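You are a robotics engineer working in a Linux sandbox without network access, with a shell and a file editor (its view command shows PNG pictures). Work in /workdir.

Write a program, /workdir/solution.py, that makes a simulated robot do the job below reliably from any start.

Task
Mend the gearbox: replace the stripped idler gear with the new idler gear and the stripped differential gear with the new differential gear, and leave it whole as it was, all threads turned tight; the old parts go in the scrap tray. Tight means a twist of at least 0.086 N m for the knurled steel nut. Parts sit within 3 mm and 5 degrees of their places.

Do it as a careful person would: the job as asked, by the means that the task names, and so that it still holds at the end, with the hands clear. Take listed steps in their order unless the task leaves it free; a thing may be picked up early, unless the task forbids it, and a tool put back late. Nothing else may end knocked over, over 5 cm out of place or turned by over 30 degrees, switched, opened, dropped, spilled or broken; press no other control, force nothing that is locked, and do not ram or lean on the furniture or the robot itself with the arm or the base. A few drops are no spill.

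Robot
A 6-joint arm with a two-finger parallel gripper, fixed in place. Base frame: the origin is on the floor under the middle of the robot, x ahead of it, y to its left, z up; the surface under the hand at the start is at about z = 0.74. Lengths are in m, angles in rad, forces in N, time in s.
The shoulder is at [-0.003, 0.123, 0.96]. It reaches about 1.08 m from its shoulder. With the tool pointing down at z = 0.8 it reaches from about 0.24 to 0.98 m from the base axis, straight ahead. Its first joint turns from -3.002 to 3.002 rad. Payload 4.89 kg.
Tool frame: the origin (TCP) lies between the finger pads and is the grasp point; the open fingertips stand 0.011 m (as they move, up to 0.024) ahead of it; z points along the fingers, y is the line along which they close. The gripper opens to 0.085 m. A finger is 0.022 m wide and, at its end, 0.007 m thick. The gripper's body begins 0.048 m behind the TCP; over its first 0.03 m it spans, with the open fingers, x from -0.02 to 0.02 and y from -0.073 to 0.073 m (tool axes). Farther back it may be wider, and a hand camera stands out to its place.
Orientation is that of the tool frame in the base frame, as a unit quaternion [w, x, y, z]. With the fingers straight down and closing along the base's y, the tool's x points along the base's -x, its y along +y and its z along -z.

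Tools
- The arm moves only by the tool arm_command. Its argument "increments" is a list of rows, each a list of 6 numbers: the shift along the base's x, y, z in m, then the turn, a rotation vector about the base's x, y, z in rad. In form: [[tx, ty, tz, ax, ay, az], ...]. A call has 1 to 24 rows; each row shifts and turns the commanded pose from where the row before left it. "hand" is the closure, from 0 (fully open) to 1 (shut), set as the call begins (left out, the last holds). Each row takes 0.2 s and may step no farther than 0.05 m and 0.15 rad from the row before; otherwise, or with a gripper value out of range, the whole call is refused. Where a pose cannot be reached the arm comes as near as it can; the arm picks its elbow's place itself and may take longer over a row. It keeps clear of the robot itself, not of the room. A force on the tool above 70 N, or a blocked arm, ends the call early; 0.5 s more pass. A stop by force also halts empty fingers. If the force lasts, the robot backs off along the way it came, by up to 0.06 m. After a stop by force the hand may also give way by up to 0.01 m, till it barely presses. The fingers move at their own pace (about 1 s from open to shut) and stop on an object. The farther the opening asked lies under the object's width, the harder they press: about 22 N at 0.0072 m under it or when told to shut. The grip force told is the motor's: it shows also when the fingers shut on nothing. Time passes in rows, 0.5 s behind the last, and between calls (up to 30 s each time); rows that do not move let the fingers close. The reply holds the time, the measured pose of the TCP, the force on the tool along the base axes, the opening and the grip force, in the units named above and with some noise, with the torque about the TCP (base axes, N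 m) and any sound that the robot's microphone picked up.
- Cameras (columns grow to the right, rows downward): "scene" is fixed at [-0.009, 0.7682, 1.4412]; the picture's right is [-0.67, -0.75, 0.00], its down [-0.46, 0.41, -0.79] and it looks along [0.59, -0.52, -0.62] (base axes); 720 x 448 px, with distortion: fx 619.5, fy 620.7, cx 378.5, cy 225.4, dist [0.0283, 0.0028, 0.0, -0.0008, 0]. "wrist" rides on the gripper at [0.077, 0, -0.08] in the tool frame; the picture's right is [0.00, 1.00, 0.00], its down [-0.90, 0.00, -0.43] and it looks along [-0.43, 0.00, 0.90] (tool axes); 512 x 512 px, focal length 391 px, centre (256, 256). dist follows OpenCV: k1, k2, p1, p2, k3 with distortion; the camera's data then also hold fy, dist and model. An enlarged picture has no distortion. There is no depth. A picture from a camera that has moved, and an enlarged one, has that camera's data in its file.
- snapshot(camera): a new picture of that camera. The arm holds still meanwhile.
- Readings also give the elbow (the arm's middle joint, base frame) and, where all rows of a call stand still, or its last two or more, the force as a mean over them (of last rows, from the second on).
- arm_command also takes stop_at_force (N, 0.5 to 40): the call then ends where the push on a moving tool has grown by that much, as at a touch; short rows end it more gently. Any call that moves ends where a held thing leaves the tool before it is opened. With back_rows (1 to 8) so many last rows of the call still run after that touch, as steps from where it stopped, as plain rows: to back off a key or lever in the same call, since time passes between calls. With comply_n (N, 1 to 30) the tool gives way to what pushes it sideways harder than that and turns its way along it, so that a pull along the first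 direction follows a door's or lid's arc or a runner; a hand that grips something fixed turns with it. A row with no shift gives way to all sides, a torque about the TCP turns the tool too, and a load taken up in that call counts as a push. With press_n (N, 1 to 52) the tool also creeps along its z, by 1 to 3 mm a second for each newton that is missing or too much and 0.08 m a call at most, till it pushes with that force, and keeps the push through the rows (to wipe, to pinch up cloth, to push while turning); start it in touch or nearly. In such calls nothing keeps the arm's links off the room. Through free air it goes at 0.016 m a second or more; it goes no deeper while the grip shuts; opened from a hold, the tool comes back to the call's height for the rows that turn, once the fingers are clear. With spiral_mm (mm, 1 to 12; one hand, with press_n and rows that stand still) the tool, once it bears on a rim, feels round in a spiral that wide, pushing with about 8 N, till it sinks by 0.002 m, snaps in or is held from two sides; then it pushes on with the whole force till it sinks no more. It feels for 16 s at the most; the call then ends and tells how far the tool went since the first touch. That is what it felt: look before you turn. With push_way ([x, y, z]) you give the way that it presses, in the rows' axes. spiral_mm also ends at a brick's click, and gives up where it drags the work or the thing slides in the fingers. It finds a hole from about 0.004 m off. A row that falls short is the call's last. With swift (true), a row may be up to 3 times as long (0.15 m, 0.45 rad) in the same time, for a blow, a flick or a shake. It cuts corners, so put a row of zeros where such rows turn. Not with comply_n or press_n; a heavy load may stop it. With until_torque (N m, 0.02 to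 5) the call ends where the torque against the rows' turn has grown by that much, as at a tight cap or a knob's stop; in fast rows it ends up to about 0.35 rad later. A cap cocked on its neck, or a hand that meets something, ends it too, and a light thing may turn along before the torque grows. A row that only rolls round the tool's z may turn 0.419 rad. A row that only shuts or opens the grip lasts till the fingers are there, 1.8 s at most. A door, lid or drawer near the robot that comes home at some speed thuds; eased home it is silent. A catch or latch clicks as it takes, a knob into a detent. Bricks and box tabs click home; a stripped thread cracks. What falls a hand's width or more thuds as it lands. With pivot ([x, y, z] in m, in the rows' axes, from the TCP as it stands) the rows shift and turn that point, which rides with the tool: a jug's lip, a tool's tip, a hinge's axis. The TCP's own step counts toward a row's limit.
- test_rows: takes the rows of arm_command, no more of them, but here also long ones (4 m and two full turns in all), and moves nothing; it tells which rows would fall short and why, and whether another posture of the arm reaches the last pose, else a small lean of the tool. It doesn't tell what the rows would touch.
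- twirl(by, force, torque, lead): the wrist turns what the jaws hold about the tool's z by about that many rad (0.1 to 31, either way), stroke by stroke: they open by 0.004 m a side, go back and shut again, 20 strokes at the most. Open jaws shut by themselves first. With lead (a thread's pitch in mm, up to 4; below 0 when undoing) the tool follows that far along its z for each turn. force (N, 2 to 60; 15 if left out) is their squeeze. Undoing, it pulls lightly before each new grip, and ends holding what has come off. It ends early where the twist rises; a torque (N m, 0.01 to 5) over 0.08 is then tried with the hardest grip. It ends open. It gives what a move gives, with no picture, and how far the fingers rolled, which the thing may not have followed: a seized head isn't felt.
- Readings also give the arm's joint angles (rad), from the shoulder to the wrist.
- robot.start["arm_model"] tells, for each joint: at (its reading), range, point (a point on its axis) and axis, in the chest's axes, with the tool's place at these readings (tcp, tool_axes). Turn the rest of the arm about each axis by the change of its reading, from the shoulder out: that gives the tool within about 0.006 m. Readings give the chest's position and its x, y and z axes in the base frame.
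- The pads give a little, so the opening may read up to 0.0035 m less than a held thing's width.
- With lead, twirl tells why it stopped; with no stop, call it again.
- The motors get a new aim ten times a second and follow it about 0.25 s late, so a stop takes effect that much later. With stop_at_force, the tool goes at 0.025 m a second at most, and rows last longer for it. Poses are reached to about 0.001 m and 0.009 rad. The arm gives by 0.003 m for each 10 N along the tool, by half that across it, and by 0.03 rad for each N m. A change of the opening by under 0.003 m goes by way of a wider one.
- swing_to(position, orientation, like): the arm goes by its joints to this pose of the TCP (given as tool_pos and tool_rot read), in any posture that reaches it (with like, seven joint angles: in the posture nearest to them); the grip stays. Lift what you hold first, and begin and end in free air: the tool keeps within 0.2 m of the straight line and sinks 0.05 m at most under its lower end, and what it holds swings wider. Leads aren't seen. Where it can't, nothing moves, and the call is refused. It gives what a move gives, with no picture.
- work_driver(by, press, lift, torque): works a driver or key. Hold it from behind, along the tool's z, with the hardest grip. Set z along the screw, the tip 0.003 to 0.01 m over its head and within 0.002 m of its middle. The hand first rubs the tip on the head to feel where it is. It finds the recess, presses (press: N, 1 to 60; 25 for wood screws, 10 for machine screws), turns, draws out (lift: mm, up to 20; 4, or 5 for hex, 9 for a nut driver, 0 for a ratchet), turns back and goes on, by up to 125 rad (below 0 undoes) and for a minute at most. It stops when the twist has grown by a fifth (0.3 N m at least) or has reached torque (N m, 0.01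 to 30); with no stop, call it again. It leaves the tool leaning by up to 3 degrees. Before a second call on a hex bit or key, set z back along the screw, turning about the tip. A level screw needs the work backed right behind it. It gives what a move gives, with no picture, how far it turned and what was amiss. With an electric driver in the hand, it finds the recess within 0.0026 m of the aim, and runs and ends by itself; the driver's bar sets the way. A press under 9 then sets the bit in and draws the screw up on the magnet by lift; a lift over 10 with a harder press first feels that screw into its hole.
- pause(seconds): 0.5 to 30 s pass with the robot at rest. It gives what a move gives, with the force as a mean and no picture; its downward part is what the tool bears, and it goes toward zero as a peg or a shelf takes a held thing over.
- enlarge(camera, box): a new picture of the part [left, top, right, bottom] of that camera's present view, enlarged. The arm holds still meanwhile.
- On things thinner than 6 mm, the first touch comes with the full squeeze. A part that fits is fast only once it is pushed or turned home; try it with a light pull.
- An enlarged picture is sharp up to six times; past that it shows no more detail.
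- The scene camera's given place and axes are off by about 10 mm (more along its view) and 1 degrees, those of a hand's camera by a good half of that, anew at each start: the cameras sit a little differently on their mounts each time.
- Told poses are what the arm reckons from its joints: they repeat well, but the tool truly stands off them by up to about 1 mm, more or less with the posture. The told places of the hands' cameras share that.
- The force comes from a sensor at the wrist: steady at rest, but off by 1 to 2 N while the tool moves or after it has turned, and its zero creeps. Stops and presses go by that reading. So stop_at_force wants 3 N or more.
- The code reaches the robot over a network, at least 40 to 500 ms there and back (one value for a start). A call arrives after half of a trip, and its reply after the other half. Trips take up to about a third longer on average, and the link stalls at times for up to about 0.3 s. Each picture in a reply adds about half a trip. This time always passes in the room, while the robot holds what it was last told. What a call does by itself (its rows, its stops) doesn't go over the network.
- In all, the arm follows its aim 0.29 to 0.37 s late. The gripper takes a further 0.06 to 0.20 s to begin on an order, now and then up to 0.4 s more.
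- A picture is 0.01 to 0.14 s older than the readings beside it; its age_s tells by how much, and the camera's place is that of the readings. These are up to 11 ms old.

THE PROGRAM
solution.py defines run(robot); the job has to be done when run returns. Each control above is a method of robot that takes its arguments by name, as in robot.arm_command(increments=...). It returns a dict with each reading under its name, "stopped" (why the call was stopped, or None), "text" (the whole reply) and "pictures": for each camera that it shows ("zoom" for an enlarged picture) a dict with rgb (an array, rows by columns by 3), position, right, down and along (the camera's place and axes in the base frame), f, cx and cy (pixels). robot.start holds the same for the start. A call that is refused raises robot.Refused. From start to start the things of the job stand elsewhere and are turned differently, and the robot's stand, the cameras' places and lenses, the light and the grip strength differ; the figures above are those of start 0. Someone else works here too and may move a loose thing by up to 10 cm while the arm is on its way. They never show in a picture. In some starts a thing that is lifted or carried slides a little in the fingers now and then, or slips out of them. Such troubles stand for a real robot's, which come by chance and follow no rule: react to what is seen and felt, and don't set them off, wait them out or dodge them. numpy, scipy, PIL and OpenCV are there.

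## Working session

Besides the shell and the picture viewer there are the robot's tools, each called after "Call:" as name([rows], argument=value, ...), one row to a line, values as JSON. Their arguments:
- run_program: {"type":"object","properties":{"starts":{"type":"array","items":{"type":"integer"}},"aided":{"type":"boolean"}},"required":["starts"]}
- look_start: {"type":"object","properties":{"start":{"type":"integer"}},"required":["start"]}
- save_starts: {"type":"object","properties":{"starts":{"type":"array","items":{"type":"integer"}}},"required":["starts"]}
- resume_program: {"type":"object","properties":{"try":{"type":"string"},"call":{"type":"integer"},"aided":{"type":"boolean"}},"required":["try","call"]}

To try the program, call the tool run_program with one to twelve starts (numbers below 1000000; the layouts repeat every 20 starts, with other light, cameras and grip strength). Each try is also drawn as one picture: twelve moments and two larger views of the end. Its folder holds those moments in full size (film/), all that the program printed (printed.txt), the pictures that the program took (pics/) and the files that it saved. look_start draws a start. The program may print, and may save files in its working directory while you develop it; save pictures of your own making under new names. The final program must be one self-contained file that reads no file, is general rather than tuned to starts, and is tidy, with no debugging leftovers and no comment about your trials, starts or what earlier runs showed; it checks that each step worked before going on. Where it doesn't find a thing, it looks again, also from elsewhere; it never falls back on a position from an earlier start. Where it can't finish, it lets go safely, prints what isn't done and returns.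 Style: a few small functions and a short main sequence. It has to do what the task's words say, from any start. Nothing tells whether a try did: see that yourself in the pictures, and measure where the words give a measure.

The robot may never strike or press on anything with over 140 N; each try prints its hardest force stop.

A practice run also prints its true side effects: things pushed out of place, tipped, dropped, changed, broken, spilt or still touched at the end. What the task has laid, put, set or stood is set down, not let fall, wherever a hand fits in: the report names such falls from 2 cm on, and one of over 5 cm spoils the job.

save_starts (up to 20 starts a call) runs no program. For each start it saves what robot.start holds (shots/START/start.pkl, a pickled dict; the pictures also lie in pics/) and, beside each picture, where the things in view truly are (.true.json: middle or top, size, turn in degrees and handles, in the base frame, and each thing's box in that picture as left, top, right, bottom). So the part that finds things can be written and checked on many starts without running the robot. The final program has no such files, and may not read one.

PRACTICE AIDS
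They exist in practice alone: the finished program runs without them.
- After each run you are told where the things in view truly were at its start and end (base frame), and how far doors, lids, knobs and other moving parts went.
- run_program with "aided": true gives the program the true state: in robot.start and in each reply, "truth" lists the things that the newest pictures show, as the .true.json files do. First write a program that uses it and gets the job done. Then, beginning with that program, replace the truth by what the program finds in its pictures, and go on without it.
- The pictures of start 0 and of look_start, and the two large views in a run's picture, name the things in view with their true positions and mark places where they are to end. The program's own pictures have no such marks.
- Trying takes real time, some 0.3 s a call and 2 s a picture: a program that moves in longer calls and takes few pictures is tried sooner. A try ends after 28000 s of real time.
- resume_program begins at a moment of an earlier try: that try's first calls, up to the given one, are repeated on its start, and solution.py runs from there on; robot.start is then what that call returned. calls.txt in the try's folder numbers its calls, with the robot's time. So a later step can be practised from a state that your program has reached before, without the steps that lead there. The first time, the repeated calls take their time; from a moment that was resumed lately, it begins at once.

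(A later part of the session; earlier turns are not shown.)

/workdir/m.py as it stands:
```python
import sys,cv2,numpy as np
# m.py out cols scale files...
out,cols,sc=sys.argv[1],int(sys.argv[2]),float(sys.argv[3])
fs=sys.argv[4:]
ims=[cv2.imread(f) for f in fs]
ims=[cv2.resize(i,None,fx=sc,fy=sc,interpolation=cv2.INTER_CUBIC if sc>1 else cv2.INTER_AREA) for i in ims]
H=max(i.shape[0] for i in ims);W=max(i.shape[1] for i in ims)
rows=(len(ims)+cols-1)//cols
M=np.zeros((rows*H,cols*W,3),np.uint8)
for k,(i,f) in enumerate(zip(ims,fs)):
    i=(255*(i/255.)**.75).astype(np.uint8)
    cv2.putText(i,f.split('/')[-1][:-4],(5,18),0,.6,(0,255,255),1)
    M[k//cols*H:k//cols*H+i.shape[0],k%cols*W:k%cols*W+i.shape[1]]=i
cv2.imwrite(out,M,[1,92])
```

View /workdir/v/a.jpg

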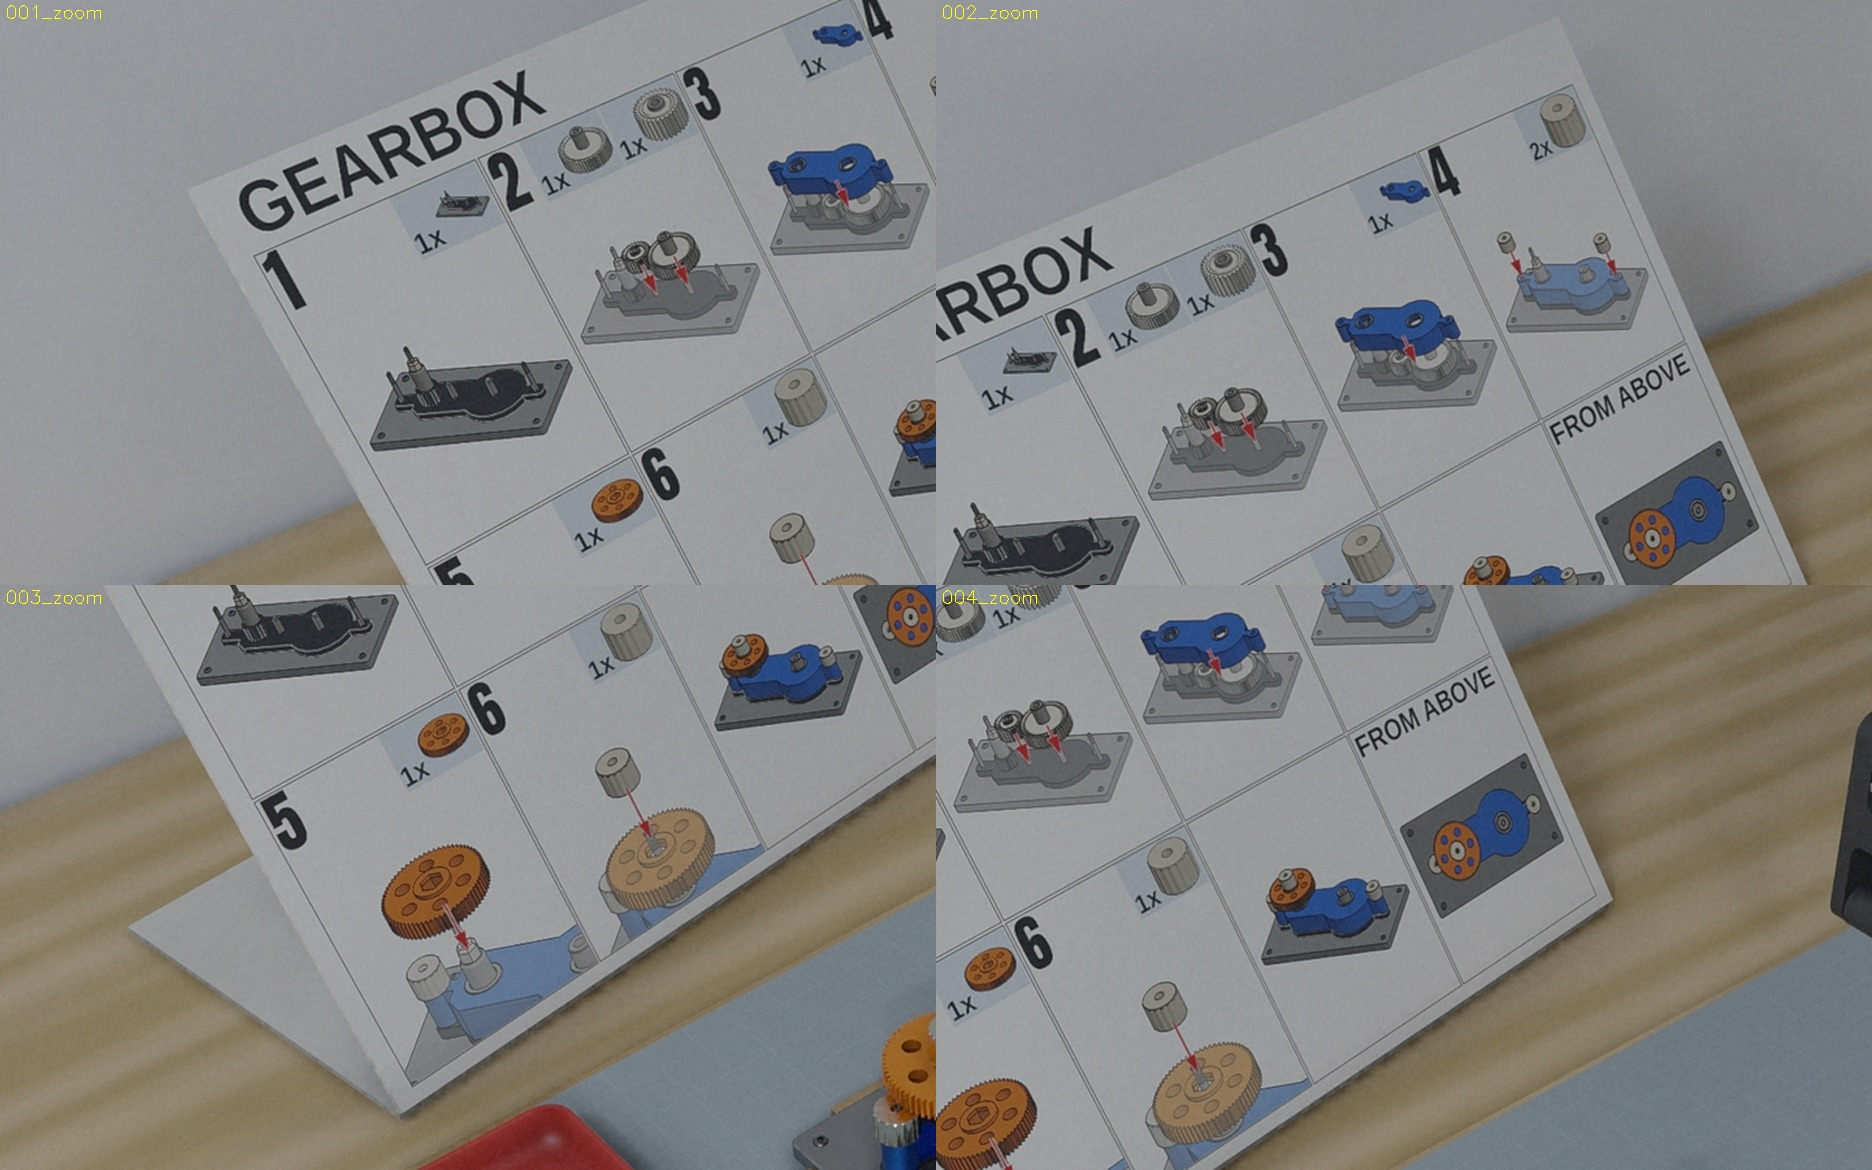

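View /workdir/v/b.jpg

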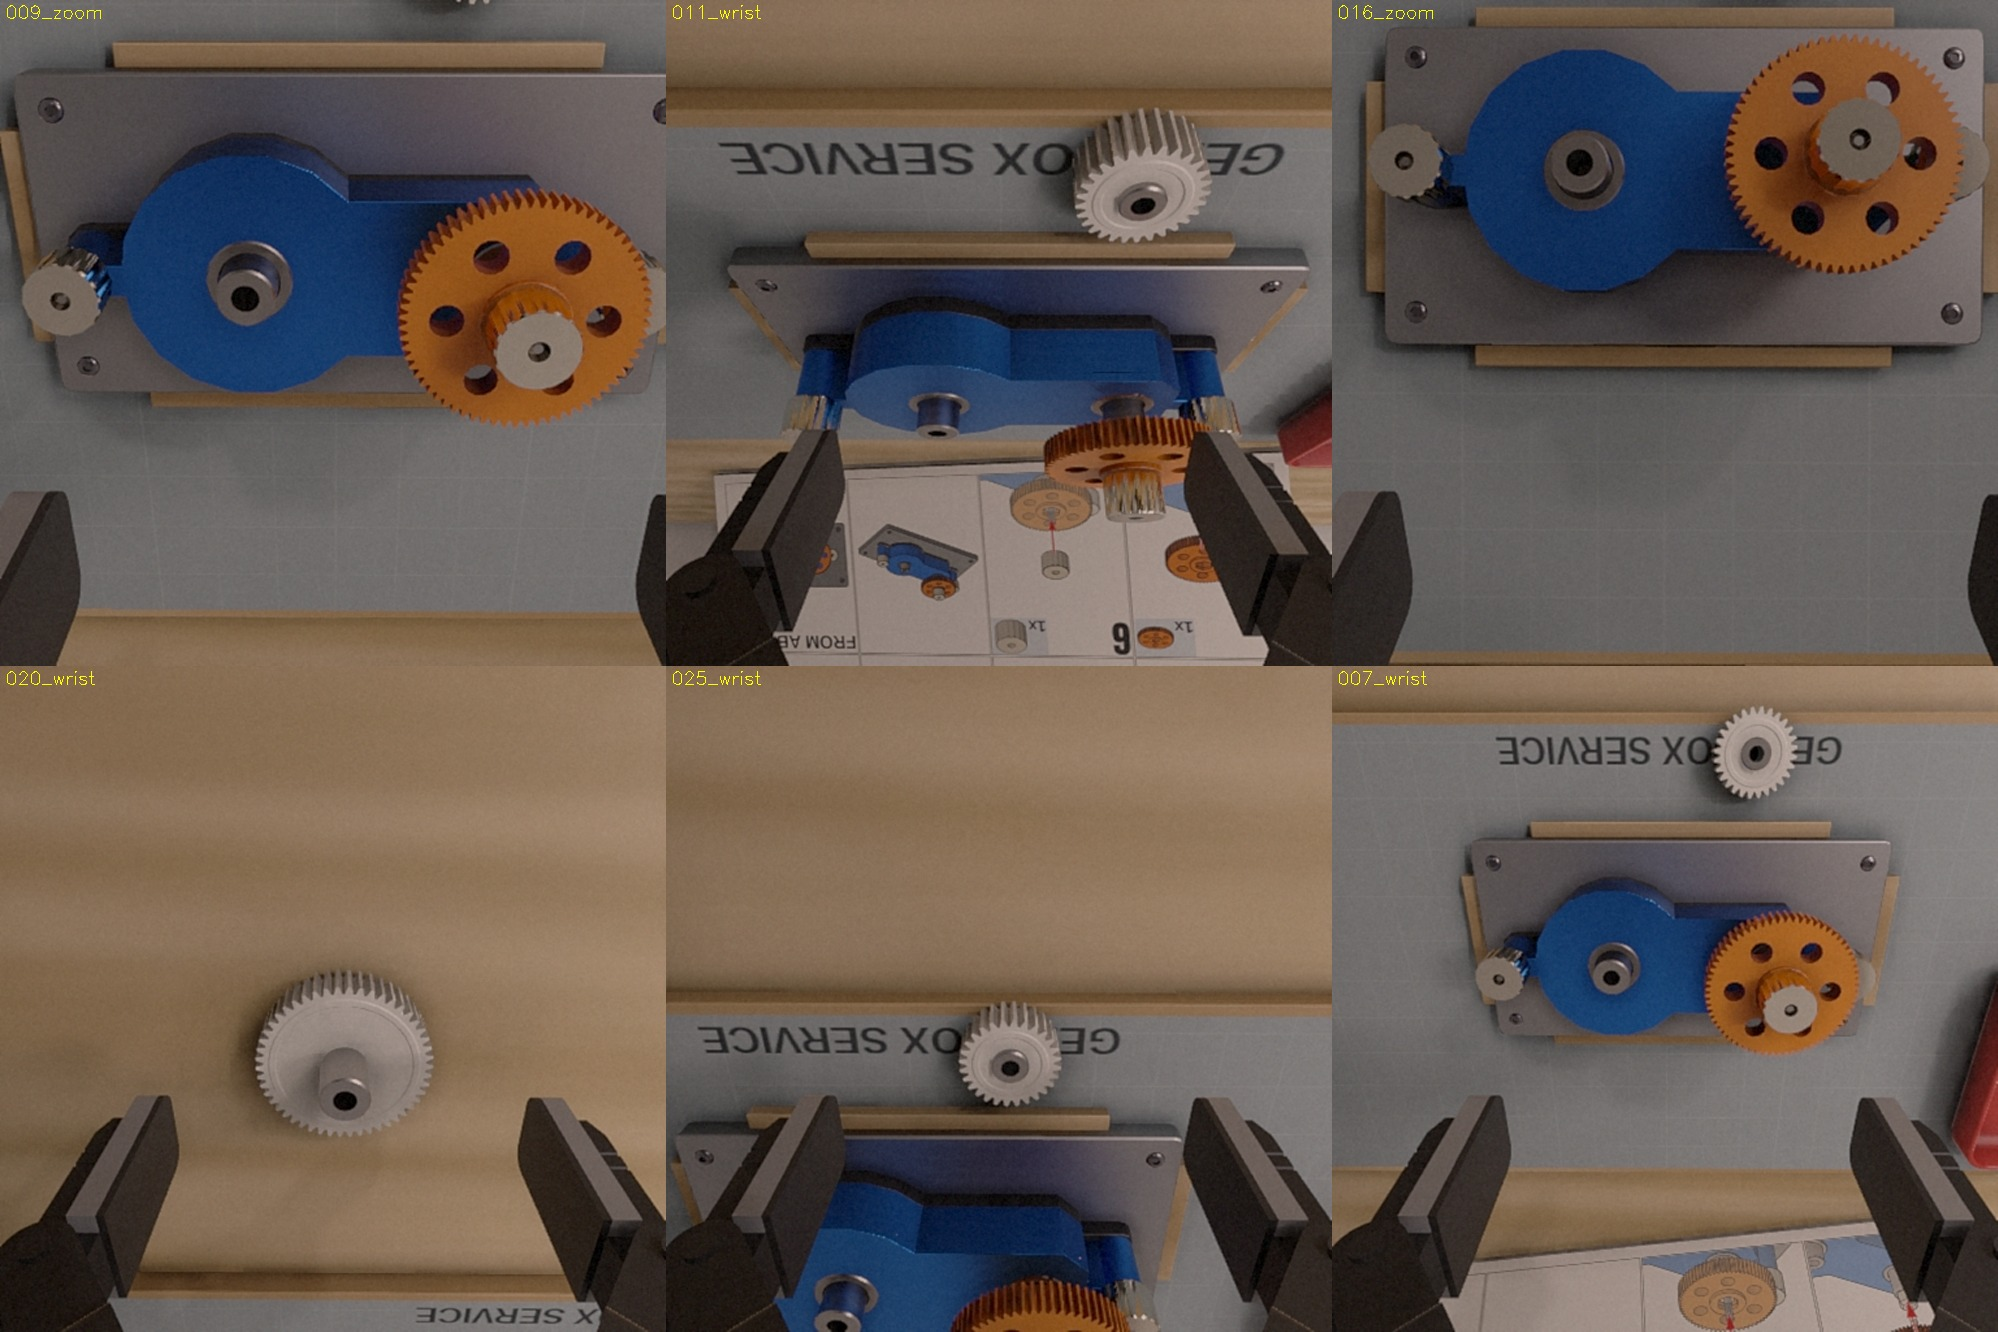

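```bash
cd /workdir; cat > lib.py <<'E'
import numpy as np, cv2, pickle
from scipy.spatial.transform import Rotation as Rot
np.set_printoptions(precision=4,suppress=True,linewidth=200)
def R_of(r):
    w,x,y,z=r['tool_rot']; return Rot.from_quat([x,y,z,w])
def down(yaw,pitch=0):
    return Rot.from_euler('z',yaw)*Rot.from_euler('y',np.pi+pitch)
SKIP=('tool_pos','tool_rot','contact_force','ft_torque','finger_gap','grip_force','joint','elbow','chest','clock')
class A:
    def __init__(s,robot): s.r=robot; s.last=robot.start; s.sync()
    def sync(s): s.p=np.array(s.last['tool_pos']); s.R=R_of(s.last)
    def log(s,tag,r):
        s.last=r if 'tool_pos' in r else s.last
        if 'tool_pos' not in r: return r
        R=R_of(r); z=R.apply([0,0,1]); x=R.apply([-1,0,0])
        ex=' | '.join(l for l in r['text'].split('\n') if not l.startswith(SKIP))
        print(f"{tag} t={r['clock']} p={r['tool_pos']} yaw={np.arctan2(x[1],x[0]):.3f} z={z[:2].round(3)} F={r['contact_force']} T={r['ft_torque']} gap={r['finger_gap']} g={r['grip_force']} stop={r['stopped']} {ex}")
        return r
    def go(s,p=None,R=None,step=.045,tail=0,**k):
        p=s.p if p is None else p; R=s.R if R is None else R
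        d=np.array(p)-s.p; w=(R*s.R.inv()).as_rotvec()
        n=int(max(1,np.ceil(np.linalg.norm(d)/step),np.ceil(np.linalg.norm(w)/.14)))
        rows=[list(np.r_[d,w]/n)]*n+[[0]*6]*tail
        while rows:
            r=s.log('go',s.r.arm_command(increments=rows[:24],**k)); rows=rows[24:]
            if r['stopped']: s.sync(); return r
        s.p=np.array(p,float); s.R=R
        return r
    def by(s,d,**k): return s.go(s.p+np.array(d),**k)
    def hand(s,h): return s.log(f'hand {h}',s.r.arm_command(increments=[[0]*6],hand=h))
    def twirl(s,**k):
        r=s.log(f'twirl {k}',s.r.twirl(**k)); s.sync(); return r
    def snap(s,cam='wrist',box=None,show=True):
        r=s.r.snapshot(camera=cam) if box is None else s.r.enlarge(camera=cam,box=box)
        if show and 'truth' in r:
            for t in r['truth']:
                if 'centre' in t and not t['name'].startswith(('gearbox b','gearbox l','scrap')): print('     ',t['name'],t['centre'],t['yaw'],t['tilt'])
        return r
E
cat > e1.py <<'E'
def run(robot):
    a=A(robot)
    a.go([.55,.15,.85],down(0))
    a.go(tail=3); a.go(tail=3)
    for d in ([.0003,0,0],[.0003,0,0],[0,.0003,0],[0,-.0005,0],[-.001,0,0]): a.by(d)
    for h in (0,.2,.4,.5,.6,.7,.8,.9,1):
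        a.hand(h)
        a.go([.55,.15,.779])
        a.by([0,0,-.025],step=.0015,stop_at_force=3)
        a.log('pause',robot.pause(seconds=.5))
        a.by([0,0,.01])
    a.hand(.55)
    a.go([.55,.15,.87])
    a.go([.544,.357,.87],down(0))
    a.snap()
    a.go([.544,.357,.831],step=.01)
    a.snap()
    r=a.twirl(by=-31,lead=-.7)
    print(r.keys()); print(r['text'])
    a.snap(); a.snap('scene',[290,215,420,330])
E
cat lib.py e1.py > solution.py
```

```text
(no output)
```

Call:
run_program(starts=[0], aided=true)

```text
start 0: the program ran to its end; ended at 164 s after 62 calls; force stops 0; side effects: none; picture: runs/003_start0/film.png
truly, at the start (base frame, m): idler gear middle [0.468, 0.348, 0.756], turned -77.0 degrees; differential gear middle [0.347, 0.22, 0.754], turned -14.0 degrees; gearbox cover middle [0.544, 0.319, 0.772], turned -90.0 degrees; spur gear middle [0.544, 0.357, 0.8], turned -90.0 degrees; knurled steel nut middle [0.544, 0.385, 0.787], turned -90.0 degrees; knurled steel nut middle [0.544, 0.253, 0.787], turned -90.0 degrees; knurled steel nut middle [0.544, 0.357, 0.811], turned -90.0 degrees; stripped differential gear middle [0.544, 0.295, 0.777], turned -90.0 degrees; scrap top [0.604, 0.531, 0.753], turned -90.0 degrees; gearbox case middle [0.544, 0.321, 0.782], turned -90.0 degrees; gearbox board middle [0.569, 0.316, 0.747], turned -90.0 degrees; scrap tray middle [0.604, 0.531, 0.76], turned -90.0 degrees
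truly, at the end (base frame, m): idler gear middle [0.468, 0.348, 0.756], turned -77.0 degrees; differential gear middle [0.347, 0.22, 0.754], turned -14.0 degrees; gearbox cover middle [0.544, 0.319, 0.772], turned -90.0 degrees; spur gear middle [0.544, 0.357, 0.8], turned -90.0 degrees; knurled steel nut middle [0.544, 0.385, 0.787], turned -90.0 degrees; knurled steel nut middle [0.544, 0.253, 0.787], turned -90.0 degrees; knurled steel nut middle [0.544, 0.357, 0.813], turned 64.0 degrees; stripped differential gear middle [0.544, 0.295, 0.777], turned -90.0 degrees; scrap top [0.604, 0.531, 0.753], turned -90.0 degrees; gearbox case middle [0.544, 0.321, 0.782], turned -90.0 degrees; gearbox board middle [0.569, 0.316, 0.747], turned -90.0 degrees; scrap tray middle [0.604, 0.531, 0.76], turned -90.0 degrees; gearbox leaflet middle [0.844, 0.314, 0.873], turned -81.0 degrees
ox case [0.544, 0.321, 0.782] -90.0 0
go t=93.9 p=[0.5444, 0.3561, 0.831] yaw=-0.002 z=[0.    0.006] F=[0.3, 0.3, -0.1] T=[-0.05, 0.02, 0.0] gap=0.038 g=0.1 stop=None 
      idler gear [0.468, 0.348, 0.756] -77.0 0
      differential gear [0.347, 0.22, 0.754] -14.0 0
      gearbox cover [0.544, 0.319, 0.772] -90.0 0
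      spur gear [0.544, 0.357, 0.8] -90.0 0
      knurled steel nut [0.544, 0.385, 0.787] -90.0 0
      knurled steel nut [0.544, 0.253, 0.787] -90.0 0
      knurled steel nut [0.544, 0.357, 0.811] -90.0 0
      stripped differential gear [0.544, 0.295, 0.777] -90.0 0
      gearbox case [0.544, 0.321, 0.782] -90.0 0
twirl {'by': -31, 'lead': -0.7} t=162.8 p=[0.5442, 0.3564, 0.8321] yaw=2.959 z=[-0.014  0.001] F=[-3.3, -2.9, 1.9] T=[0.42, -0.5, -0.06] gap=0.0275 g=0.1 stop=None mean force: [-3.38, -2.73, 2.12] | fingers rolled: -15.533 | strokes: 6
dict_keys(['stopped', 'text', 'clock', 'tool_pos', 'tool_rot', 'contact_force', 'mean force', 'ft_torque', 'finger_gap', 'grip_force', 'joint angles', 'elbow', 'chest position', 'chest axes', 'fingers rolled', 'strokes', 'truth', 'pictures'])
clock: 162.8
tool_pos: [0.5442, 0.3564, 0.8321]
tool_rot: [0.0, 0.996, -0.091, -0.007]
contact_force: [-3.3, -2.9, 1.9]
mean force: [-3.38, -2.73, 2.12]
ft_torque: [0.42, -0.5, -0.06]
finger_gap: 0.0275
grip_force: 0.1
joint angles: [0.407, 0.482, 0.0, 1.819, 2.288, 1.566, -2.552]
elbow: [0.2382, 0.084, 1.3369]
chest position: [0.0001, -0.0, 0.9599]
chest axes: [[1.0, 0.0, 0.0], [0.0, 1.0, 0.0], [0.0, 0.0, 1.0]]
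fingers rolled: -15.533
strokes: 6
      idler gear [0.468, 0.348, 0.756] -77.0 0
      differential gear [0.347, 0.22, 0.754] -14.0 0
      gearbox cover [0.544, 0.319, 0.772] -90.0 0
      spur gear [0.544, 0.357, 0.8] -90.0 0
      knurled steel nut [0.544, 0.385, 0.787] -90.0 0
      knurled steel nut [0.544, 0.253, 0.787] -90.0 0
      knurled steel nut [0.544, 0.357, 0.813] 64.0 0
      stripped differential gear [0.544, 0.295, 0.777] -90.0 0
      gearbox case [0.544, 0.321, 0.782] -90.0 0
      idler gear [0.468, 0.348, 0.756] -77.0 0
      differential gear [0.347, 0.22, 0.754] -14.0 0
      gearbox cover [0.544, 0.319, 0.772] -90.0 0
      spur gear [0.544, 0.357, 0.8] -90.0 0
      knurled steel nut [0.544, 0.385, 0.787] -90.0 0
      knurled steel nut [0.544, 0.253, 0.787] -90.0 0
      knurled steel nut [0.544, 0.357, 0.813] 64.0 0
      stripped differential gear [0.544, 0.295, 0.777] -90.0 0
      gearbox case [0.544, 0.321, 0.782] -90.0 0
```

```bash
cd /workdir; grep -v '^      ' runs/003_start0/printed.txt | cut -c1-260 | head -70
```

```text
go t=2.3 p=[0.5491, 0.1498, 0.85] yaw=-0.000 z=[-0.004 -0.002] F=[-0.2, 0.6, 0.1] T=[-0.12, -0.04, 0.02] gap=0.0853 g=0.2 stop=None 
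go t=4.4 p=[0.5492, 0.1499, 0.85] yaw=0.000 z=[ 0.    -0.004] F=[-0.4, 0.2, 0.2] T=[-0.04, -0.06, 0.01] gap=0.0853 g=0.1 stop=None mean force: [-0.44, 0.16, 0.31]
go t=6.2 p=[0.5492, 0.1499, 0.85] yaw=0.000 z=[ 0.    -0.004] F=[-0.5, 0.3, 0.5] T=[-0.06, -0.07, 0.01] gap=0.0853 g=0.1 stop=None mean force: [-0.45, 0.19, 0.34]
go t=7.5 p=[0.5504, 0.1498, 0.8498] yaw=0.000 z=[ 0.    -0.004] F=[-0.3, -0.2, 0.1] T=[0.01, -0.04, 0.0] gap=0.0853 g=0.0 stop=None 
go t=8.8 p=[0.5503, 0.1498, 0.85] yaw=0.000 z=[ 0.    -0.004] F=[0.0, 0.0, 0.5] T=[-0.03, 0.0, 0.0] gap=0.0853 g=0.0 stop=None 
go t=10.0 p=[0.5503, 0.1498, 0.8499] yaw=0.000 z=[ 0.    -0.004] F=[-0.3, 0.1, 0.3] T=[-0.03, -0.04, -0.01] gap=0.0853 g=0.0 stop=None 
go t=11.2 p=[0.5503, 0.1498, 0.8499] yaw=0.000 z=[ 0.    -0.004] F=[-0.3, -0.1, 0.5] T=[-0.01, -0.04, 0.0] gap=0.0853 g=0.0 stop=None 
go t=12.5 p=[0.5495, 0.1491, 0.8497] yaw=0.000 z=[ 0.    -0.004] F=[-0.2, -0.3, 0.2] T=[0.03, -0.03, 0.01] gap=0.0853 g=0.0 stop=None 
hand 0 t=13.8 p=[0.5495, 0.1491, 0.8497] yaw=0.000 z=[ 0.    -0.004] F=[0.1, -0.3, 0.2] T=[0.02, 0.01, 0.01] gap=0.0853 g=0.0 stop=None mean force: [-0.15, -0.08, 0.31]
go t=15.2 p=[0.5498, 0.1496, 0.7795] yaw=0.000 z=[ 0.    -0.004] F=[0.1, -0.1, 0.9] T=[0.0, 0.04, 0.01] gap=0.0853 g=0.0 stop=None 
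go t=19.1 p=[0.5497, 0.1497, 0.7603] yaw=0.000 z=[ 0.    -0.004] F=[0.1, -0.5, 0.7] T=[0.08, -0.01, 0.0] gap=0.0853 g=0.6 stop=stopped in row 15: the force on the tool changed by as much as was asked; the commanded pose now lies on the row's line, as far along
pause t=20.5 p=[0.5497, 0.1497, 0.7603] yaw=0.000 z=[ 0.    -0.004] F=[-0.1, -0.6, 0.1] T=[0.08, -0.03, 0.01] gap=0.0853 g=0.2 stop=None mean force: [-0.16, -0.65, 0.17]
go t=21.9 p=[0.5495, 0.1498, 0.7707] yaw=0.000 z=[ 0.    -0.004] F=[-0.1, -0.3, -1.1] T=[0.07, -0.03, -0.03] gap=0.0853 g=0.1 stop=None 
hand 0.2 t=23.6 p=[0.5496, 0.1498, 0.7708] yaw=0.000 z=[ 0.    -0.004] F=[0.0, -0.1, -1.0] T=[0.04, -0.01, -0.02] gap=0.0685 g=0.1 stop=None mean force: [-0.02, -0.05, -0.95]
go t=24.9 p=[0.5502, 0.1505, 0.7789] yaw=0.000 z=[ 0.    -0.004] F=[0.2, -0.1, -1.3] T=[0.02, 0.01, -0.01] gap=0.0685 g=0.0 stop=None 
go t=27.9 p=[0.5503, 0.1506, 0.7662] yaw=0.000 z=[ 0.    -0.004] F=[-0.1, 0.1, 1.0] T=[-0.02, 0.0, 0.02] gap=0.0685 g=0.0 stop=stopped in row 11: the force on the tool changed by as much as was asked; the commanded pose now lies on the row's line, as far along
pause t=29.4 p=[0.5503, 0.1506, 0.7663] yaw=0.000 z=[ 0.    -0.004] F=[0.0, -0.1, 1.2] T=[0.01, 0.04, 0.0] gap=0.0685 g=0.0 stop=None mean force: [0.05, -0.04, 1.04]
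go t=30.6 p=[0.5502, 0.1505, 0.7759] yaw=0.000 z=[ 0.002 -0.004] F=[0.1, 0.6, 0.0] T=[-0.09, 0.04, -0.01] gap=0.0685 g=0.0 stop=None 
hand 0.4 t=32.3 p=[0.5502, 0.1505, 0.776] yaw=0.000 z=[ 0.    -0.004] F=[-0.2, 0.4, 0.1] T=[-0.04, -0.01, -0.01] gap=0.0512 g=0.1 stop=None mean force: [0.01, 0.45, -0.02]
go t=33.5 p=[0.5493, 0.1498, 0.7791] yaw=0.000 z=[ 0.    -0.004] F=[0.2, -0.5, 0.6] T=[0.08, 0.03, -0.01] gap=0.0512 g=0.0 stop=None 
go t=36.1 p=[0.5494, 0.1499, 0.7702] yaw=0.000 z=[ 0.    -0.004] F=[-0.3, 0.3, 0.7] T=[-0.03, -0.04, 0.02] gap=0.0512 g=0.0 stop=stopped in row 8: the force on the tool changed by as much as was asked; the commanded pose now lies on the row's line, as far alon
pause t=37.5 p=[0.5495, 0.1499, 0.7702] yaw=0.000 z=[ 0.    -0.004] F=[-0.5, 0.3, 0.6] T=[-0.03, -0.08, 0.02] gap=0.0512 g=0.1 stop=None mean force: [-0.29, 0.26, 0.57]
go t=38.7 p=[0.5496, 0.15, 0.7799] yaw=0.000 z=[ 0.002 -0.004] F=[-0.3, 0.7, -0.3] T=[-0.1, -0.03, 0.0] gap=0.0512 g=0.1 stop=None 
hand 0.5 t=40.2 p=[0.5496, 0.15, 0.7801] yaw=0.000 z=[ 0.    -0.004] F=[-0.4, 0.8, -0.3] T=[-0.12, -0.06, 0.0] gap=0.0424 g=0.0 stop=None mean force: [-0.31, 0.64, -0.2]
go t=41.5 p=[0.5503, 0.1491, 0.7791] yaw=0.000 z=[ 0.    -0.004] F=[0.0, 0.7, 0.1] T=[-0.1, 0.01, 0.02] gap=0.0424 g=0.0 stop=None 
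go t=43.9 p=[0.5499, 0.1494, 0.7719] yaw=0.000 z=[ 0.    -0.004] F=[0.1, -0.6, 0.0] T=[0.09, 0.01, 0.02] gap=0.0424 g=0.0 stop=stopped in row 7: the force on the tool changed by as much as was asked; the commanded pose now lies on the row's line, as far along 
pause t=45.2 p=[0.55, 0.1494, 0.7719] yaw=0.000 z=[ 0.    -0.004] F=[0.2, -0.4, -0.3] T=[0.07, 0.04, 0.01] gap=0.0424 g=0.0 stop=None mean force: [0.16, -0.56, -0.03]
go t=46.5 p=[0.5502, 0.1493, 0.7818] yaw=0.000 z=[ 0.    -0.004] F=[0.2, -0.2, -0.6] T=[0.05, 0.03, 0.0] gap=0.0424 g=0.0 stop=None 
hand 0.6 t=47.9 p=[0.5502, 0.1493, 0.7819] yaw=0.000 z=[ 0.    -0.004] F=[0.1, -0.2, -0.6] T=[0.02, 0.01, 0.0] gap=0.0344 g=0.1 stop=None mean force: [0.07, -0.15, -0.54]
go t=49.2 p=[0.551, 0.15, 0.7788] yaw=0.000 z=[ 0.    -0.004] F=[0.3, 0.0, -0.3] T=[-0.01, 0.05, 0.01] gap=0.0344 g=0.0 stop=None 
go t=51.4 p=[0.5509, 0.1501, 0.7725] yaw=0.000 z=[ 0.    -0.004] F=[-0.2, -0.4, 0.7] T=[0.06, -0.05, -0.01] gap=0.0344 g=0.0 stop=stopped in row 7: the force on the tool changed by as much as was asked; the commanded pose now lies on the row's line, as far alo
pause t=52.7 p=[0.5509, 0.1501, 0.7726] yaw=0.000 z=[ 0.    -0.004] F=[-0.4, -0.5, 0.0] T=[0.07, -0.07, 0.0] gap=0.0344 g=0.1 stop=None mean force: [-0.18, -0.4, 0.12]
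go t=54.0 p=[0.5508, 0.1501, 0.7826] yaw=0.000 z=[ 0.    -0.004] F=[-0.1, 0.1, -0.4] T=[-0.01, -0.03, -0.02] gap=0.0344 g=0.2 stop=None 
hand 0.7 t=55.6 p=[0.5508, 0.1501, 0.7827] yaw=0.000 z=[ 0.    -0.004] F=[0.0, -0.2, -0.6] T=[0.03, -0.01, -0.01] gap=0.0252 g=0.1 stop=None mean force: [-0.16, -0.01, -0.46]
go t=56.9 p=[0.5495, 0.1507, 0.7791] yaw=0.000 z=[ 0.    -0.004] F=[-0.2, -0.1, 0.2] T=[0.04, -0.04, 0.0] gap=0.0252 g=0.0 stop=None 
go t=59.0 p=[0.5493, 0.1505, 0.7734] yaw=0.000 z=[ 0.    -0.004] F=[0.3, 0.1, 1.1] T=[-0.01, 0.05, 0.0] gap=0.0252 g=0.0 stop=stopped in row 6: the force on the tool changed by as much as was asked; the commanded pose now lies on the row's line, as far along a
pause t=60.4 p=[0.5493, 0.1505, 0.7734] yaw=0.000 z=[ 0.    -0.004] F=[0.4, -0.2, 0.0] T=[0.02, 0.05, 0.0] gap=0.0252 g=0.0 stop=None mean force: [0.27, -0.1, 0.4]
go t=61.6 p=[0.5494, 0.1505, 0.7832] yaw=0.000 z=[ 0.    -0.004] F=[0.2, 0.1, -0.6] T=[0.0, 0.02, -0.01] gap=0.0252 g=0.2 stop=None 
hand 0.8 t=63.1 p=[0.5494, 0.1505, 0.7833] yaw=0.000 z=[ 0.    -0.004] F=[0.1, 0.3, -0.6] T=[-0.04, 0.01, -0.02] gap=0.0172 g=0.0 stop=None mean force: [0.16, 0.11, -0.63]
go t=64.4 p=[0.5502, 0.1499, 0.7789] yaw=0.000 z=[ 0.    -0.004] F=[0.3, 0.0, -0.3] T=[0.01, 0.04, 0.01] gap=0.0172 g=0.1 stop=None 
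go t=66.5 p=[0.5502, 0.1499, 0.7737] yaw=0.000 z=[ 0.    -0.004] F=[-0.2, 0.0, 0.6] T=[-0.03, -0.02, 0.01] gap=0.0176 g=0.2 stop=stopped in row 6: the force on the tool changed by as much as was asked; the commanded pose now lies on the row's line, as far alon
pause t=67.8 p=[0.5503, 0.1499, 0.7737] yaw=0.000 z=[ 0.    -0.004] F=[0.1, 0.2, 0.3] T=[-0.06, 0.01, 0.01] gap=0.0176 g=0.1 stop=None mean force: [-0.1, 0.11, 0.38]
go t=69.1 p=[0.5501, 0.1498, 0.7841] yaw=0.000 z=[ 0.002 -0.004] F=[0.0, 0.3, -0.6] T=[-0.06, 0.0, -0.01] gap=0.0176 g=0.1 stop=None 
hand 0.9 t=70.6 p=[0.5501, 0.1498, 0.7842] yaw=0.000 z=[ 0.    -0.004] F=[0.2, 0.0, -0.6] T=[-0.03, 0.02, -0.02] gap=0.0088 g=0.0 stop=None mean force: [0.1, 0.08, -0.47]
go t=71.9 p=[0.5503, 0.1501, 0.7793] yaw=0.000 z=[ 0.    -0.004] F=[0.2, -0.2, 0.1] T=[0.01, 0.04, 0.0] gap=0.0088 g=0.1 stop=None 
go t=73.9 p=[0.5502, 0.15, 0.7736] yaw=0.000 z=[ 0.    -0.004] F=[0.2, 0.1, 0.3] T=[-0.03, 0.02, 0.02] gap=0.0088 g=0.0 stop=stopped in row 6: the force on the tool changed by as much as was asked; the commanded pose now lies on the row's line, as far along as
pause t=75.2 p=[0.5502, 0.15, 0.7736] yaw=0.000 z=[ 0.    -0.004] F=[0.1, 0.2, 0.3] T=[-0.03, 0.01, 0.02] gap=0.0088 g=0.0 stop=None mean force: [-0.1, 0.3, 0.47]
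go t=76.5 p=[0.55, 0.15, 0.784] yaw=0.000 z=[ 0.002 -0.004] F=[0.0, 0.0, -0.5] T=[0.0, 0.0, 0.01] gap=0.0088 g=0.0 stop=None 
hand 1 t=78.1 p=[0.5501, 0.15, 0.7841] yaw=0.000 z=[ 0.    -0.004] F=[-0.2, -0.2, -0.6] T=[0.03, -0.01, 0.01] gap=0.0 g=17.9 stop=None mean force: [-0.03, -0.18, -0.7]
go t=79.4 p=[0.5502, 0.1499, 0.7792] yaw=0.000 z=[ 0.    -0.004] F=[-0.1, -0.1, 0.1] T=[0.02, -0.03, 0.02] gap=0.0 g=17.3 stop=None 
go t=81.5 p=[0.55, 0.1501, 0.7734] yaw=0.000 z=[ 0.    -0.004] F=[0.0, 0.0, 0.7] T=[-0.02, 0.01, -0.01] gap=0.0 g=12.6 stop=stopped in row 6: the force on the tool changed by as much as was asked; the commanded pose now lies on the row's line, as far along as 
pause t=82.9 p=[0.5501, 0.1501, 0.7734] yaw=0.000 z=[ 0.    -0.004] F=[-0.2, 0.0, 0.1] T=[0.0, -0.03, -0.02] gap=0.0 g=12.6 stop=None mean force: [-0.18, 0.12, 0.29]
go t=84.2 p=[0.5501, 0.1501, 0.7834] yaw=0.000 z=[ 0.002 -0.004] F=[-0.1, 0.2, -0.6] T=[-0.03, -0.02, -0.01] gap=0.0 g=17.6 stop=None 
hand 0.55 t=86.1 p=[0.5501, 0.1501, 0.7835] yaw=0.000 z=[ 0.    -0.004] F=[-0.2, 0.0, -0.6] T=[0.01, -0.02, -0.03] gap=0.038 g=0.1 stop=None mean force: [-0.05, 0.08, -0.74]
go t=87.5 p=[0.5495, 0.1492, 0.8699] yaw=0.000 z=[ 0.002 -0.002] F=[-0.1, -0.3, -0.9] T=[0.02, -0.01, -0.03] gap=0.038 g=0.0 stop=None 
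go t=90.5 p=[0.5444, 0.356, 0.8696] yaw=-0.002 z=[0.    0.006] F=[0.3, 0.1, -0.5] T=[-0.02, 0.04, -0.02] gap=0.038 g=0.0 stop=None 
go t=93.9 p=[0.5444, 0.3561, 0.831] yaw=-0.002 z=[0.    0.006] F=[0.3, 0.3, -0.1] T=[-0.05, 0.02, 0.0] gap=0.038 g=0.1 stop=None 
twirl {'by': -31, 'lead': -0.7} t=162.8 p=[0.5442, 0.3564, 0.8321] yaw=2.959 z=[-0.014  0.001] F=[-3.3, -2.9, 1.9] T=[0.42, -0.5, -0.06] gap=0.0275 g=0.1 stop=None mean force: [-3.38, -2.73, 2.12] | fingers rolled: -15.533 | strokes: 6
dict_keys(['stopped', 'text', 'clock', 'tool_pos', 'tool_rot', 'contact_force', 'mean force', 'ft_torque', 'finger_gap', 'grip_force', 'joint angles', 'elbow', 'chest position', 'chest axes', 'fingers rolled', 'strokes', 'truth', 'pictures'])
clock: 162.8
tool_pos: [0.5442, 0.3564, 0.8321]
tool_rot: [0.0, 0.996, -0.091, -0.007]
contact_force: [-3.3, -2.9, 1.9]
mean force: [-3.38, -2.73, 2.12]
ft_torque: [0.42, -0.5, -0.06]
finger_gap: 0.0275
grip_force: 0.1
joint angles: [0.407, 0.482, 0.0, 1.819, 2.288, 1.566, -2.552]
elbow: [0.2382, 0.084, 1.3369]
chest position: [0.0001, -0.0, 0.9599]
```

```bash
cd /workdir; cat > e1.py <<'E'
def run(robot):
    a=A(robot)
    for i in range(6):
        r=a.twirl(by=-31,lead=-.7)
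        if r['finger_gap']<.02: break
    print(r['text'])
    a.snap(); a.snap('scene',[290,215,420,330])
    a.by([0,0,.03],step=.005)
    a.snap(); a.snap('wrist',[156,260,356,460]); a.snap('scene',[290,215,420,330])
E
cat lib.py e1.py > solution.py; tail -4 runs/003_start0/calls.txt
```

```text
59 94.2 s snapshot
60 162.8 s twirl
61 163.2 s snapshot
62 163.7 s enlarge
```

Call:
resume_program(try="runs/003_start0", call=60, aided=true)

```text
start 0: the program ran to its end; ended at 291 s after 8 calls; force stops 0; side effects: gb nut2 is still touched; picture: runs/004_start0/film.png
truly, at the start (base frame, m): idler gear middle [0.468, 0.348, 0.756], turned -77.0 degrees; differential gear middle [0.347, 0.22, 0.754], turned -14.0 degrees; gearbox cover middle [0.544, 0.319, 0.772], turned -90.0 degrees; spur gear middle [0.544, 0.357, 0.8], turned -90.0 degrees; knurled steel nut middle [0.544, 0.385, 0.787], turned -90.0 degrees; knurled steel nut middle [0.544, 0.253, 0.787], turned -90.0 degrees; knurled steel nut middle [0.544, 0.357, 0.811], turned -90.0 degrees; stripped differential gear middle [0.544, 0.295, 0.777], turned -90.0 degrees; scrap top [0.604, 0.531, 0.753], turned -90.0 degrees; gearbox case middle [0.544, 0.321, 0.782], turned -90.0 degrees; gearbox board middle [0.569, 0.316, 0.747], turned -90.0 degrees; scrap tray middle [0.604, 0.531, 0.76], turned -90.0 degrees
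truly, at the end (base frame, m): idler gear middle [0.468, 0.348, 0.756], turned -77.0 degrees; differential gear middle [0.347, 0.22, 0.754], turned -14.0 degrees; gearbox cover middle [0.544, 0.319, 0.772], turned -90.0 degrees; spur gear middle [0.544, 0.357, 0.8], turned -90.0 degrees; knurled steel nut middle [0.544, 0.385, 0.787], turned -90.0 degrees; knurled steel nut middle [0.544, 0.253, 0.787], turned -90.0 degrees; knurled steel nut middle [0.544, 0.357, 0.851], turned 74.0 degrees; stripped differential gear middle [0.544, 0.295, 0.777], turned -90.0 degrees; scrap top [0.604, 0.531, 0.753], turned -90.0 degrees; gearbox case middle [0.544, 0.321, 0.782], turned -90.0 degrees; gearbox board middle [0.569, 0.316, 0.747], turned -90.0 degrees; scrap tray middle [0.604, 0.531, 0.76], turned -90.0 degrees; gearbox leaflet middle [0.844, 0.314, 0.873], turned -81.0 degrees
 its thread and is still held
      idler gear [0.468, 0.348, 0.756] -77.0 0
      differential gear [0.347, 0.22, 0.754] -14.0 0
      gearbox cover [0.544, 0.319, 0.772] -90.0 0
      spur gear [0.544, 0.357, 0.8] -90.0 0
      knurled steel nut [0.544, 0.385, 0.787] -90.0 0
      knurled steel nut [0.544, 0.253, 0.787] -90.0 0
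      knurled steel nut [0.544, 0.357, 0.82] 74.0 1
      stripped differential gear [0.544, 0.295, 0.777] -90.0 0
      gearbox case [0.544, 0.321, 0.782] -90.0 0
      idler gear [0.468, 0.348, 0.756] -77.0 0
      differential gear [0.347, 0.22, 0.754] -14.0 0
      gearbox cover [0.544, 0.319, 0.772] -90.0 0
      spur gear [0.544, 0.357, 0.8] -90.0 0
      knurled steel nut [0.544, 0.385, 0.787] -90.0 0
      knurled steel nut [0.544, 0.253, 0.787] -90.0 0
      knurled steel nut [0.544, 0.357, 0.82] 74.0 1
      stripped differential gear [0.544, 0.295, 0.777] -90.0 0
      gearbox case [0.544, 0.321, 0.782] -90.0 0
go t=289.1 p=[0.544, 0.3561, 0.8705] yaw=3.126 z=[-0.012 -0.008] F=[-3.9, -2.8, 1.5] T=[0.39, -0.57, -0.07] gap=0.0172 g=21.9 stop=None 
      idler gear [0.468, 0.348, 0.756] -77.0 0
      differential gear [0.347, 0.22, 0.754] -14.0 0
      gearbox cover [0.544, 0.319, 0.772] -90.0 0
      spur gear [0.544, 0.357, 0.8] -90.0 0
      knurled steel nut [0.544, 0.385, 0.787] -90.0 0
      knurled steel nut [0.544, 0.253, 0.787] -90.0 0
      knurled steel nut [0.544, 0.357, 0.851] 74.0 1
      stripped differential gear [0.544, 0.295, 0.777] -90.0 0
      gearbox case [0.544, 0.321, 0.782] -90.0 0
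      idler gear [0.468, 0.348, 0.756] -77.0 0
      differential gear [0.347, 0.22, 0.754] -14.0 0
      gearbox cover [0.544, 0.319, 0.772] -90.0 0
      spur gear [0.544, 0.357, 0.8] -90.0 0
      knurled steel nut [0.544, 0.385, 0.787] -90.0 0
      knurled steel nut [0.544, 0.253, 0.787] -90.0 0
      knurled steel nut [0.544, 0.357, 0.851] 74.0 1
      stripped differential gear [0.544, 0.295, 0.777] -90.0 0
      gearbox case [0.544, 0.321, 0.782] -90.0 0
      idler gear [0.468, 0.348, 0.756] -77.0 0
      differential gear [0.347, 0.22, 0.754] -14.0 0
      gearbox cover [0.544, 0.319, 0.772] -90.0 0
      spur gear [0.544, 0.357, 0.8] -90.0 0
      knurled steel nut [0.544, 0.385, 0.787] -90.0 0
      knurled steel nut [0.544, 0.253, 0.787] -90.0 0
      knurled steel nut [0.544, 0.357, 0.851] 74.0 1
      stripped differential gear [0.544, 0.295, 0.777] -90.0 0
      gearbox case [0.544, 0.321, 0.782] -90.0 0
```

```bash
cd /workdir; grep -v '^      ' runs/004_start0/printed.txt | cut -c1-360 | head -70; ls runs/004_start0/pics;  python3 m.py v/a.jpg 3 1.2 $(ls runs/004_start0/pics/*.png | tail -5)
```

```text
twirl {'by': -31, 'lead': -0.7} t=239.3 p=[0.5447, 0.3564, 0.8345] yaw=2.951 z=[-0.012 -0.003] F=[-3.3, -2.9, 2.3] T=[0.4, -0.5, -0.07] gap=0.0275 g=0.1 stop=None mean force: [-3.27, -2.93, 2.19] | fingers rolled: -15.708 | strokes: 6
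twirl {'by': -31, 'lead': -0.7} t=285.6 p=[0.5436, 0.3562, 0.8402] yaw=3.126 z=[-0.012 -0.008] F=[-3.3, -2.9, 1.8] T=[0.41, -0.5, -0.07] gap=0.0172 g=21.5 stop=it has come off its thread and is still held fingers rolled: -9.599 | strokes: 4 | stopped: it has come off its thread and is still held
clock: 285.6
tool_pos: [0.5436, 0.3562, 0.8402]
tool_rot: [0.004, 1.0, -0.008, -0.006]
contact_force: [-3.3, -2.9, 1.8]
ft_torque: [0.41, -0.5, -0.07]
finger_gap: 0.0172
grip_force: 21.5
joint angles: [0.41, 0.468, 0.0, 1.813, 2.267, 1.573, -2.716]
elbow: [0.233, 0.0829, 1.339]
chest position: [0.0001, -0.0, 0.9599]
chest axes: [[1.0, 0.0, 0.0], [0.0, 1.0, 0.0], [0.0, 0.0, 1.0]]
fingers rolled: -9.599
strokes: 4
stopped: it has come off its thread and is still held
go t=289.1 p=[0.544, 0.3561, 0.8705] yaw=3.126 z=[-0.012 -0.008] F=[-3.9, -2.8, 1.5] T=[0.39, -0.57, -0.07] gap=0.0172 g=21.9 stop=None 
083_wrist.json
083_wrist.png
084_zoom.json
084_zoom.png
086_wrist.json
086_wrist.png
087_zoom.json
087_zoom.png
088_zoom.json
088_zoom.png
```

View /workdir/v/a.jpg

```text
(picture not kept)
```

```bash
cd /workdir; cat > lib.py <<'E'
import numpy as np, cv2, pickle, time
from scipy.spatial.transform import Rotation as Rot
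np.set_printoptions(precision=4,suppress=True,linewidth=200)
def R_of(r):
    w,x,y,z=r['tool_rot']; return Rot.from_quat([x,y,z,w])
def down(yaw,pitch=0):
    return Rot.from_euler('z',yaw)*Rot.from_euler('y',np.pi+pitch)
SKIP=('tool_pos','tool_rot','contact_force','ft_torque','finger_gap','grip_force','joint','elbow','chest','clock')
def tip(gap): return np.interp(gap,[0,.017,.025,.034,.042,.051,.0685,.0853],[.0244,.0246,.0243,.0236,.0227,.0212,.0173,.0113])
def hand_for(gap): return float(np.interp(gap,[0,.0088,.0172,.0252,.0344,.0424,.0512,.0685,.0853],[1,.9,.8,.7,.6,.5,.4,.2,0]))
class A:
    def __init__(s,robot): s.r=robot; s.last=robot.start; s.sync(); s.seen=None
    def sync(s):
        s.p=np.array(s.last['tool_pos']); s.R=R_of(s.last)
        y=s.R.apply([0,1,0]); yaw=np.arctan2(-y[0],y[1]); j=s.last['joint angles']; g=j[0]-j[6]
        s.yaw=g+(yaw-g+np.pi)%(2*np.pi)-np.pi; s.pitch=0
    def log(s,tag,r):
        s.last=r if 'tool_pos' in r else s.last
        if 'tool_pos' not in r: return r
        R=R_of(r); z=R.apply([0,0,1]); x=R.apply([-1,0,0])
        ex=' | '.join(l for l in r['text'].split('\n') if not l.startswith(SKIP))
        print(f"{tag} t={r['clock']} p={r['tool_pos']} yaw={np.arctan2(x[1],x[0]):.3f} z={z[:2].round(3)} F={r['contact_force']} T={r['ft_torque']} gap={r['finger_gap']} g={r['grip_force']} {ex[:260]}")
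        return r
    def go(s,p=None,yaw=None,pitch=0,step=.045,tail=0,turn=.14,**k):
        p=s.p if p is None else np.array(p,float); yaw=s.yaw if yaw is None else yaw
        d=p-s.p
        n=int(max(1,np.ceil(np.linalg.norm(d)/step),np.ceil(np.hypot(yaw-s.yaw,pitch-s.pitch)/turn)))
        Rs=[s.R]+[down(s.yaw+(yaw-s.yaw)*i/n,s.pitch+(pitch-s.pitch)*i/n) for i in range(1,n+1)]
        rows=[list(np.r_[d/n,(Rs[i+1]*Rs[i].inv()).as_rotvec()]) for i in range(n)]+[[0]*6]*tail
        while rows:
            r=s.log('go',s.r.arm_command(increments=rows[:24],**k)); rows=rows[24:]
            if r['stopped']: s.sync(); return r
        s.p=p; s.R=Rs[-1]; s.yaw=yaw; s.pitch=pitch
        return r
    def by(s,d,**k): return s.go(s.p+np.array(d),**k)
    def z(s,z,**k): return s.go([s.p[0],s.p[1],z],**k)
    def hand(s,h): return s.log(f'hand {h:.2f}',s.r.arm_command(increments=[[0]*6],hand=h))
    def gap(s,g): return s.hand(hand_for(g))
    def cmd(s,tag,**k):
        r=s.log(tag,s.r.arm_command(**k)); s.sync(); return r
    def twirl(s,**k):
        r=s.log(f'twirl {k}',s.r.twirl(**k)); s.sync(); return r
    def snap(s,cam='wrist',box=None):
        r=s.r.snapshot(camera=cam) if box is None else s.r.enlarge(camera=cam,box=box)
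        if 'truth' in r:
            s.seen=s.seen or set()
            for t in r['truth']:
                if 'centre' in t and not t['name'].startswith(('gearbox b','gearbox l','scrap')):
                    k=f"{t['name']} {t['centre']} yaw {t['yaw']} tilt {t['tilt']}"
                    if k not in s.seen: print('     ',k); s.seen.add(k)
        return r
E
cat > e1.py <<'E'
O=np.array([.544,.319,0]); H=np.pi/2
def G(u,v,z): return O+np.array([v,u,z])
SC=[290,215,420,330]; IN=[136,230,376,470]
def unscrew(a):
    for i in range(6):
        r=a.twirl(by=-31,lead=-.7)
        if r['finger_gap']<.02: return
    raise SystemExit
def put(a,u,v,z,yaw,gap):
    a.z(.865,step=.01); a.snap('wrist',IN)
    a.go(G(u,v,.865),yaw); a.z(z+.006)
    a.z(z-.01,step=.0015,stop_at_force=3)
    a.snap('wrist',IN)
    a.gap(gap); a.z(.865); a.snap()
def take(a,u,v,z,yaw,gap):
    a.go(G(u,v,.865),yaw,hand=hand_for(gap)); a.snap(); a.snap('wrist',[106,130,406,430])
    a.z(z+.025); a.z(z,step=.004,stop_at_force=5); a.snap('wrist',IN)
def run(robot):
    a=A(robot)
    put(a,-.14,-.05,.749+.026,0,.04)
    take(a,.038,0,.7955+.0205,H,.07); a.hand(1); a.snap('wrist',IN)
    put(a,-.22,-.04,.749+.0215,H,.07)
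    take(a,-.066,0,.807,0,.03); unscrew(a); put(a,-.14,0,.775,0,.04)
    take(a,.066,0,.807,H,.03); a.snap('scene',SC); unscrew(a); put(a,-.14,.05,.775,0,.04)
    take(a,.014,0,.766+.023,H,.06); a.hand(1); a.snap();a.snap('scene',SC)
    put(a,-.22,.07,.749+.003+.023,H,.06)
    a.go(G(0,0,.865),0,hand=0); a.snap(); a.snap('wrist',[106,130,406,430]); a.snap('scene',SC)
    a.go(G(0,.06,.85),0,.44); a.snap(); a.snap('wrist',[106,106,406,406])
    a.go(G(0,0,.865),0)
    a.go(G(0,-.03,.82),0,-.5); a.snap(); a.snap('wrist',[106,106,406,406])
    a.go(G(0,0,.865),0)
    take(a,-.024,0,.777+.0245,H,.03); a.hand(1); a.snap('wrist',IN)
    put(a,.23,.06,.753+.014+.0245,H,.03)
    take(a,.012,0,.765+.0243,H,.04); a.hand(1); a.snap('wrist',IN)
    put(a,.18,.06,.753+.002+.0243,H,.04)
    a.go(G(0,0,.865),0,hand=0); a.snap(); a.snap('wrist',[106,130,406,430]); a.snap('scene',SC)
    a.go(G(0,.06,.85),0,.44); a.snap(); a.snap('wrist',[106,106,406,406])
    a.go(G(0,0,.865),0)
    a.go(G(0,-.03,.82),0,-.5); a.snap(); a.snap('wrist',[106,106,406,406])
    a.go(G(0,0,.865),0)
E
cat lib.py e1.py > solution.py; tail -12 runs/004_start0/calls.txt
```

```text
57 90.9 s snapshot
58 93.9 s arm_command
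59 94.2 s snapshot
60 162.8 s twirl
61 239.3 s twirl
62 285.6 s twirl
63 285.9 s snapshot
64 286.5 s enlarge
65 289.1 s arm_command
66 289.5 s snapshot
67 290.0 s enlarge
68 290.6 s enlarge
```

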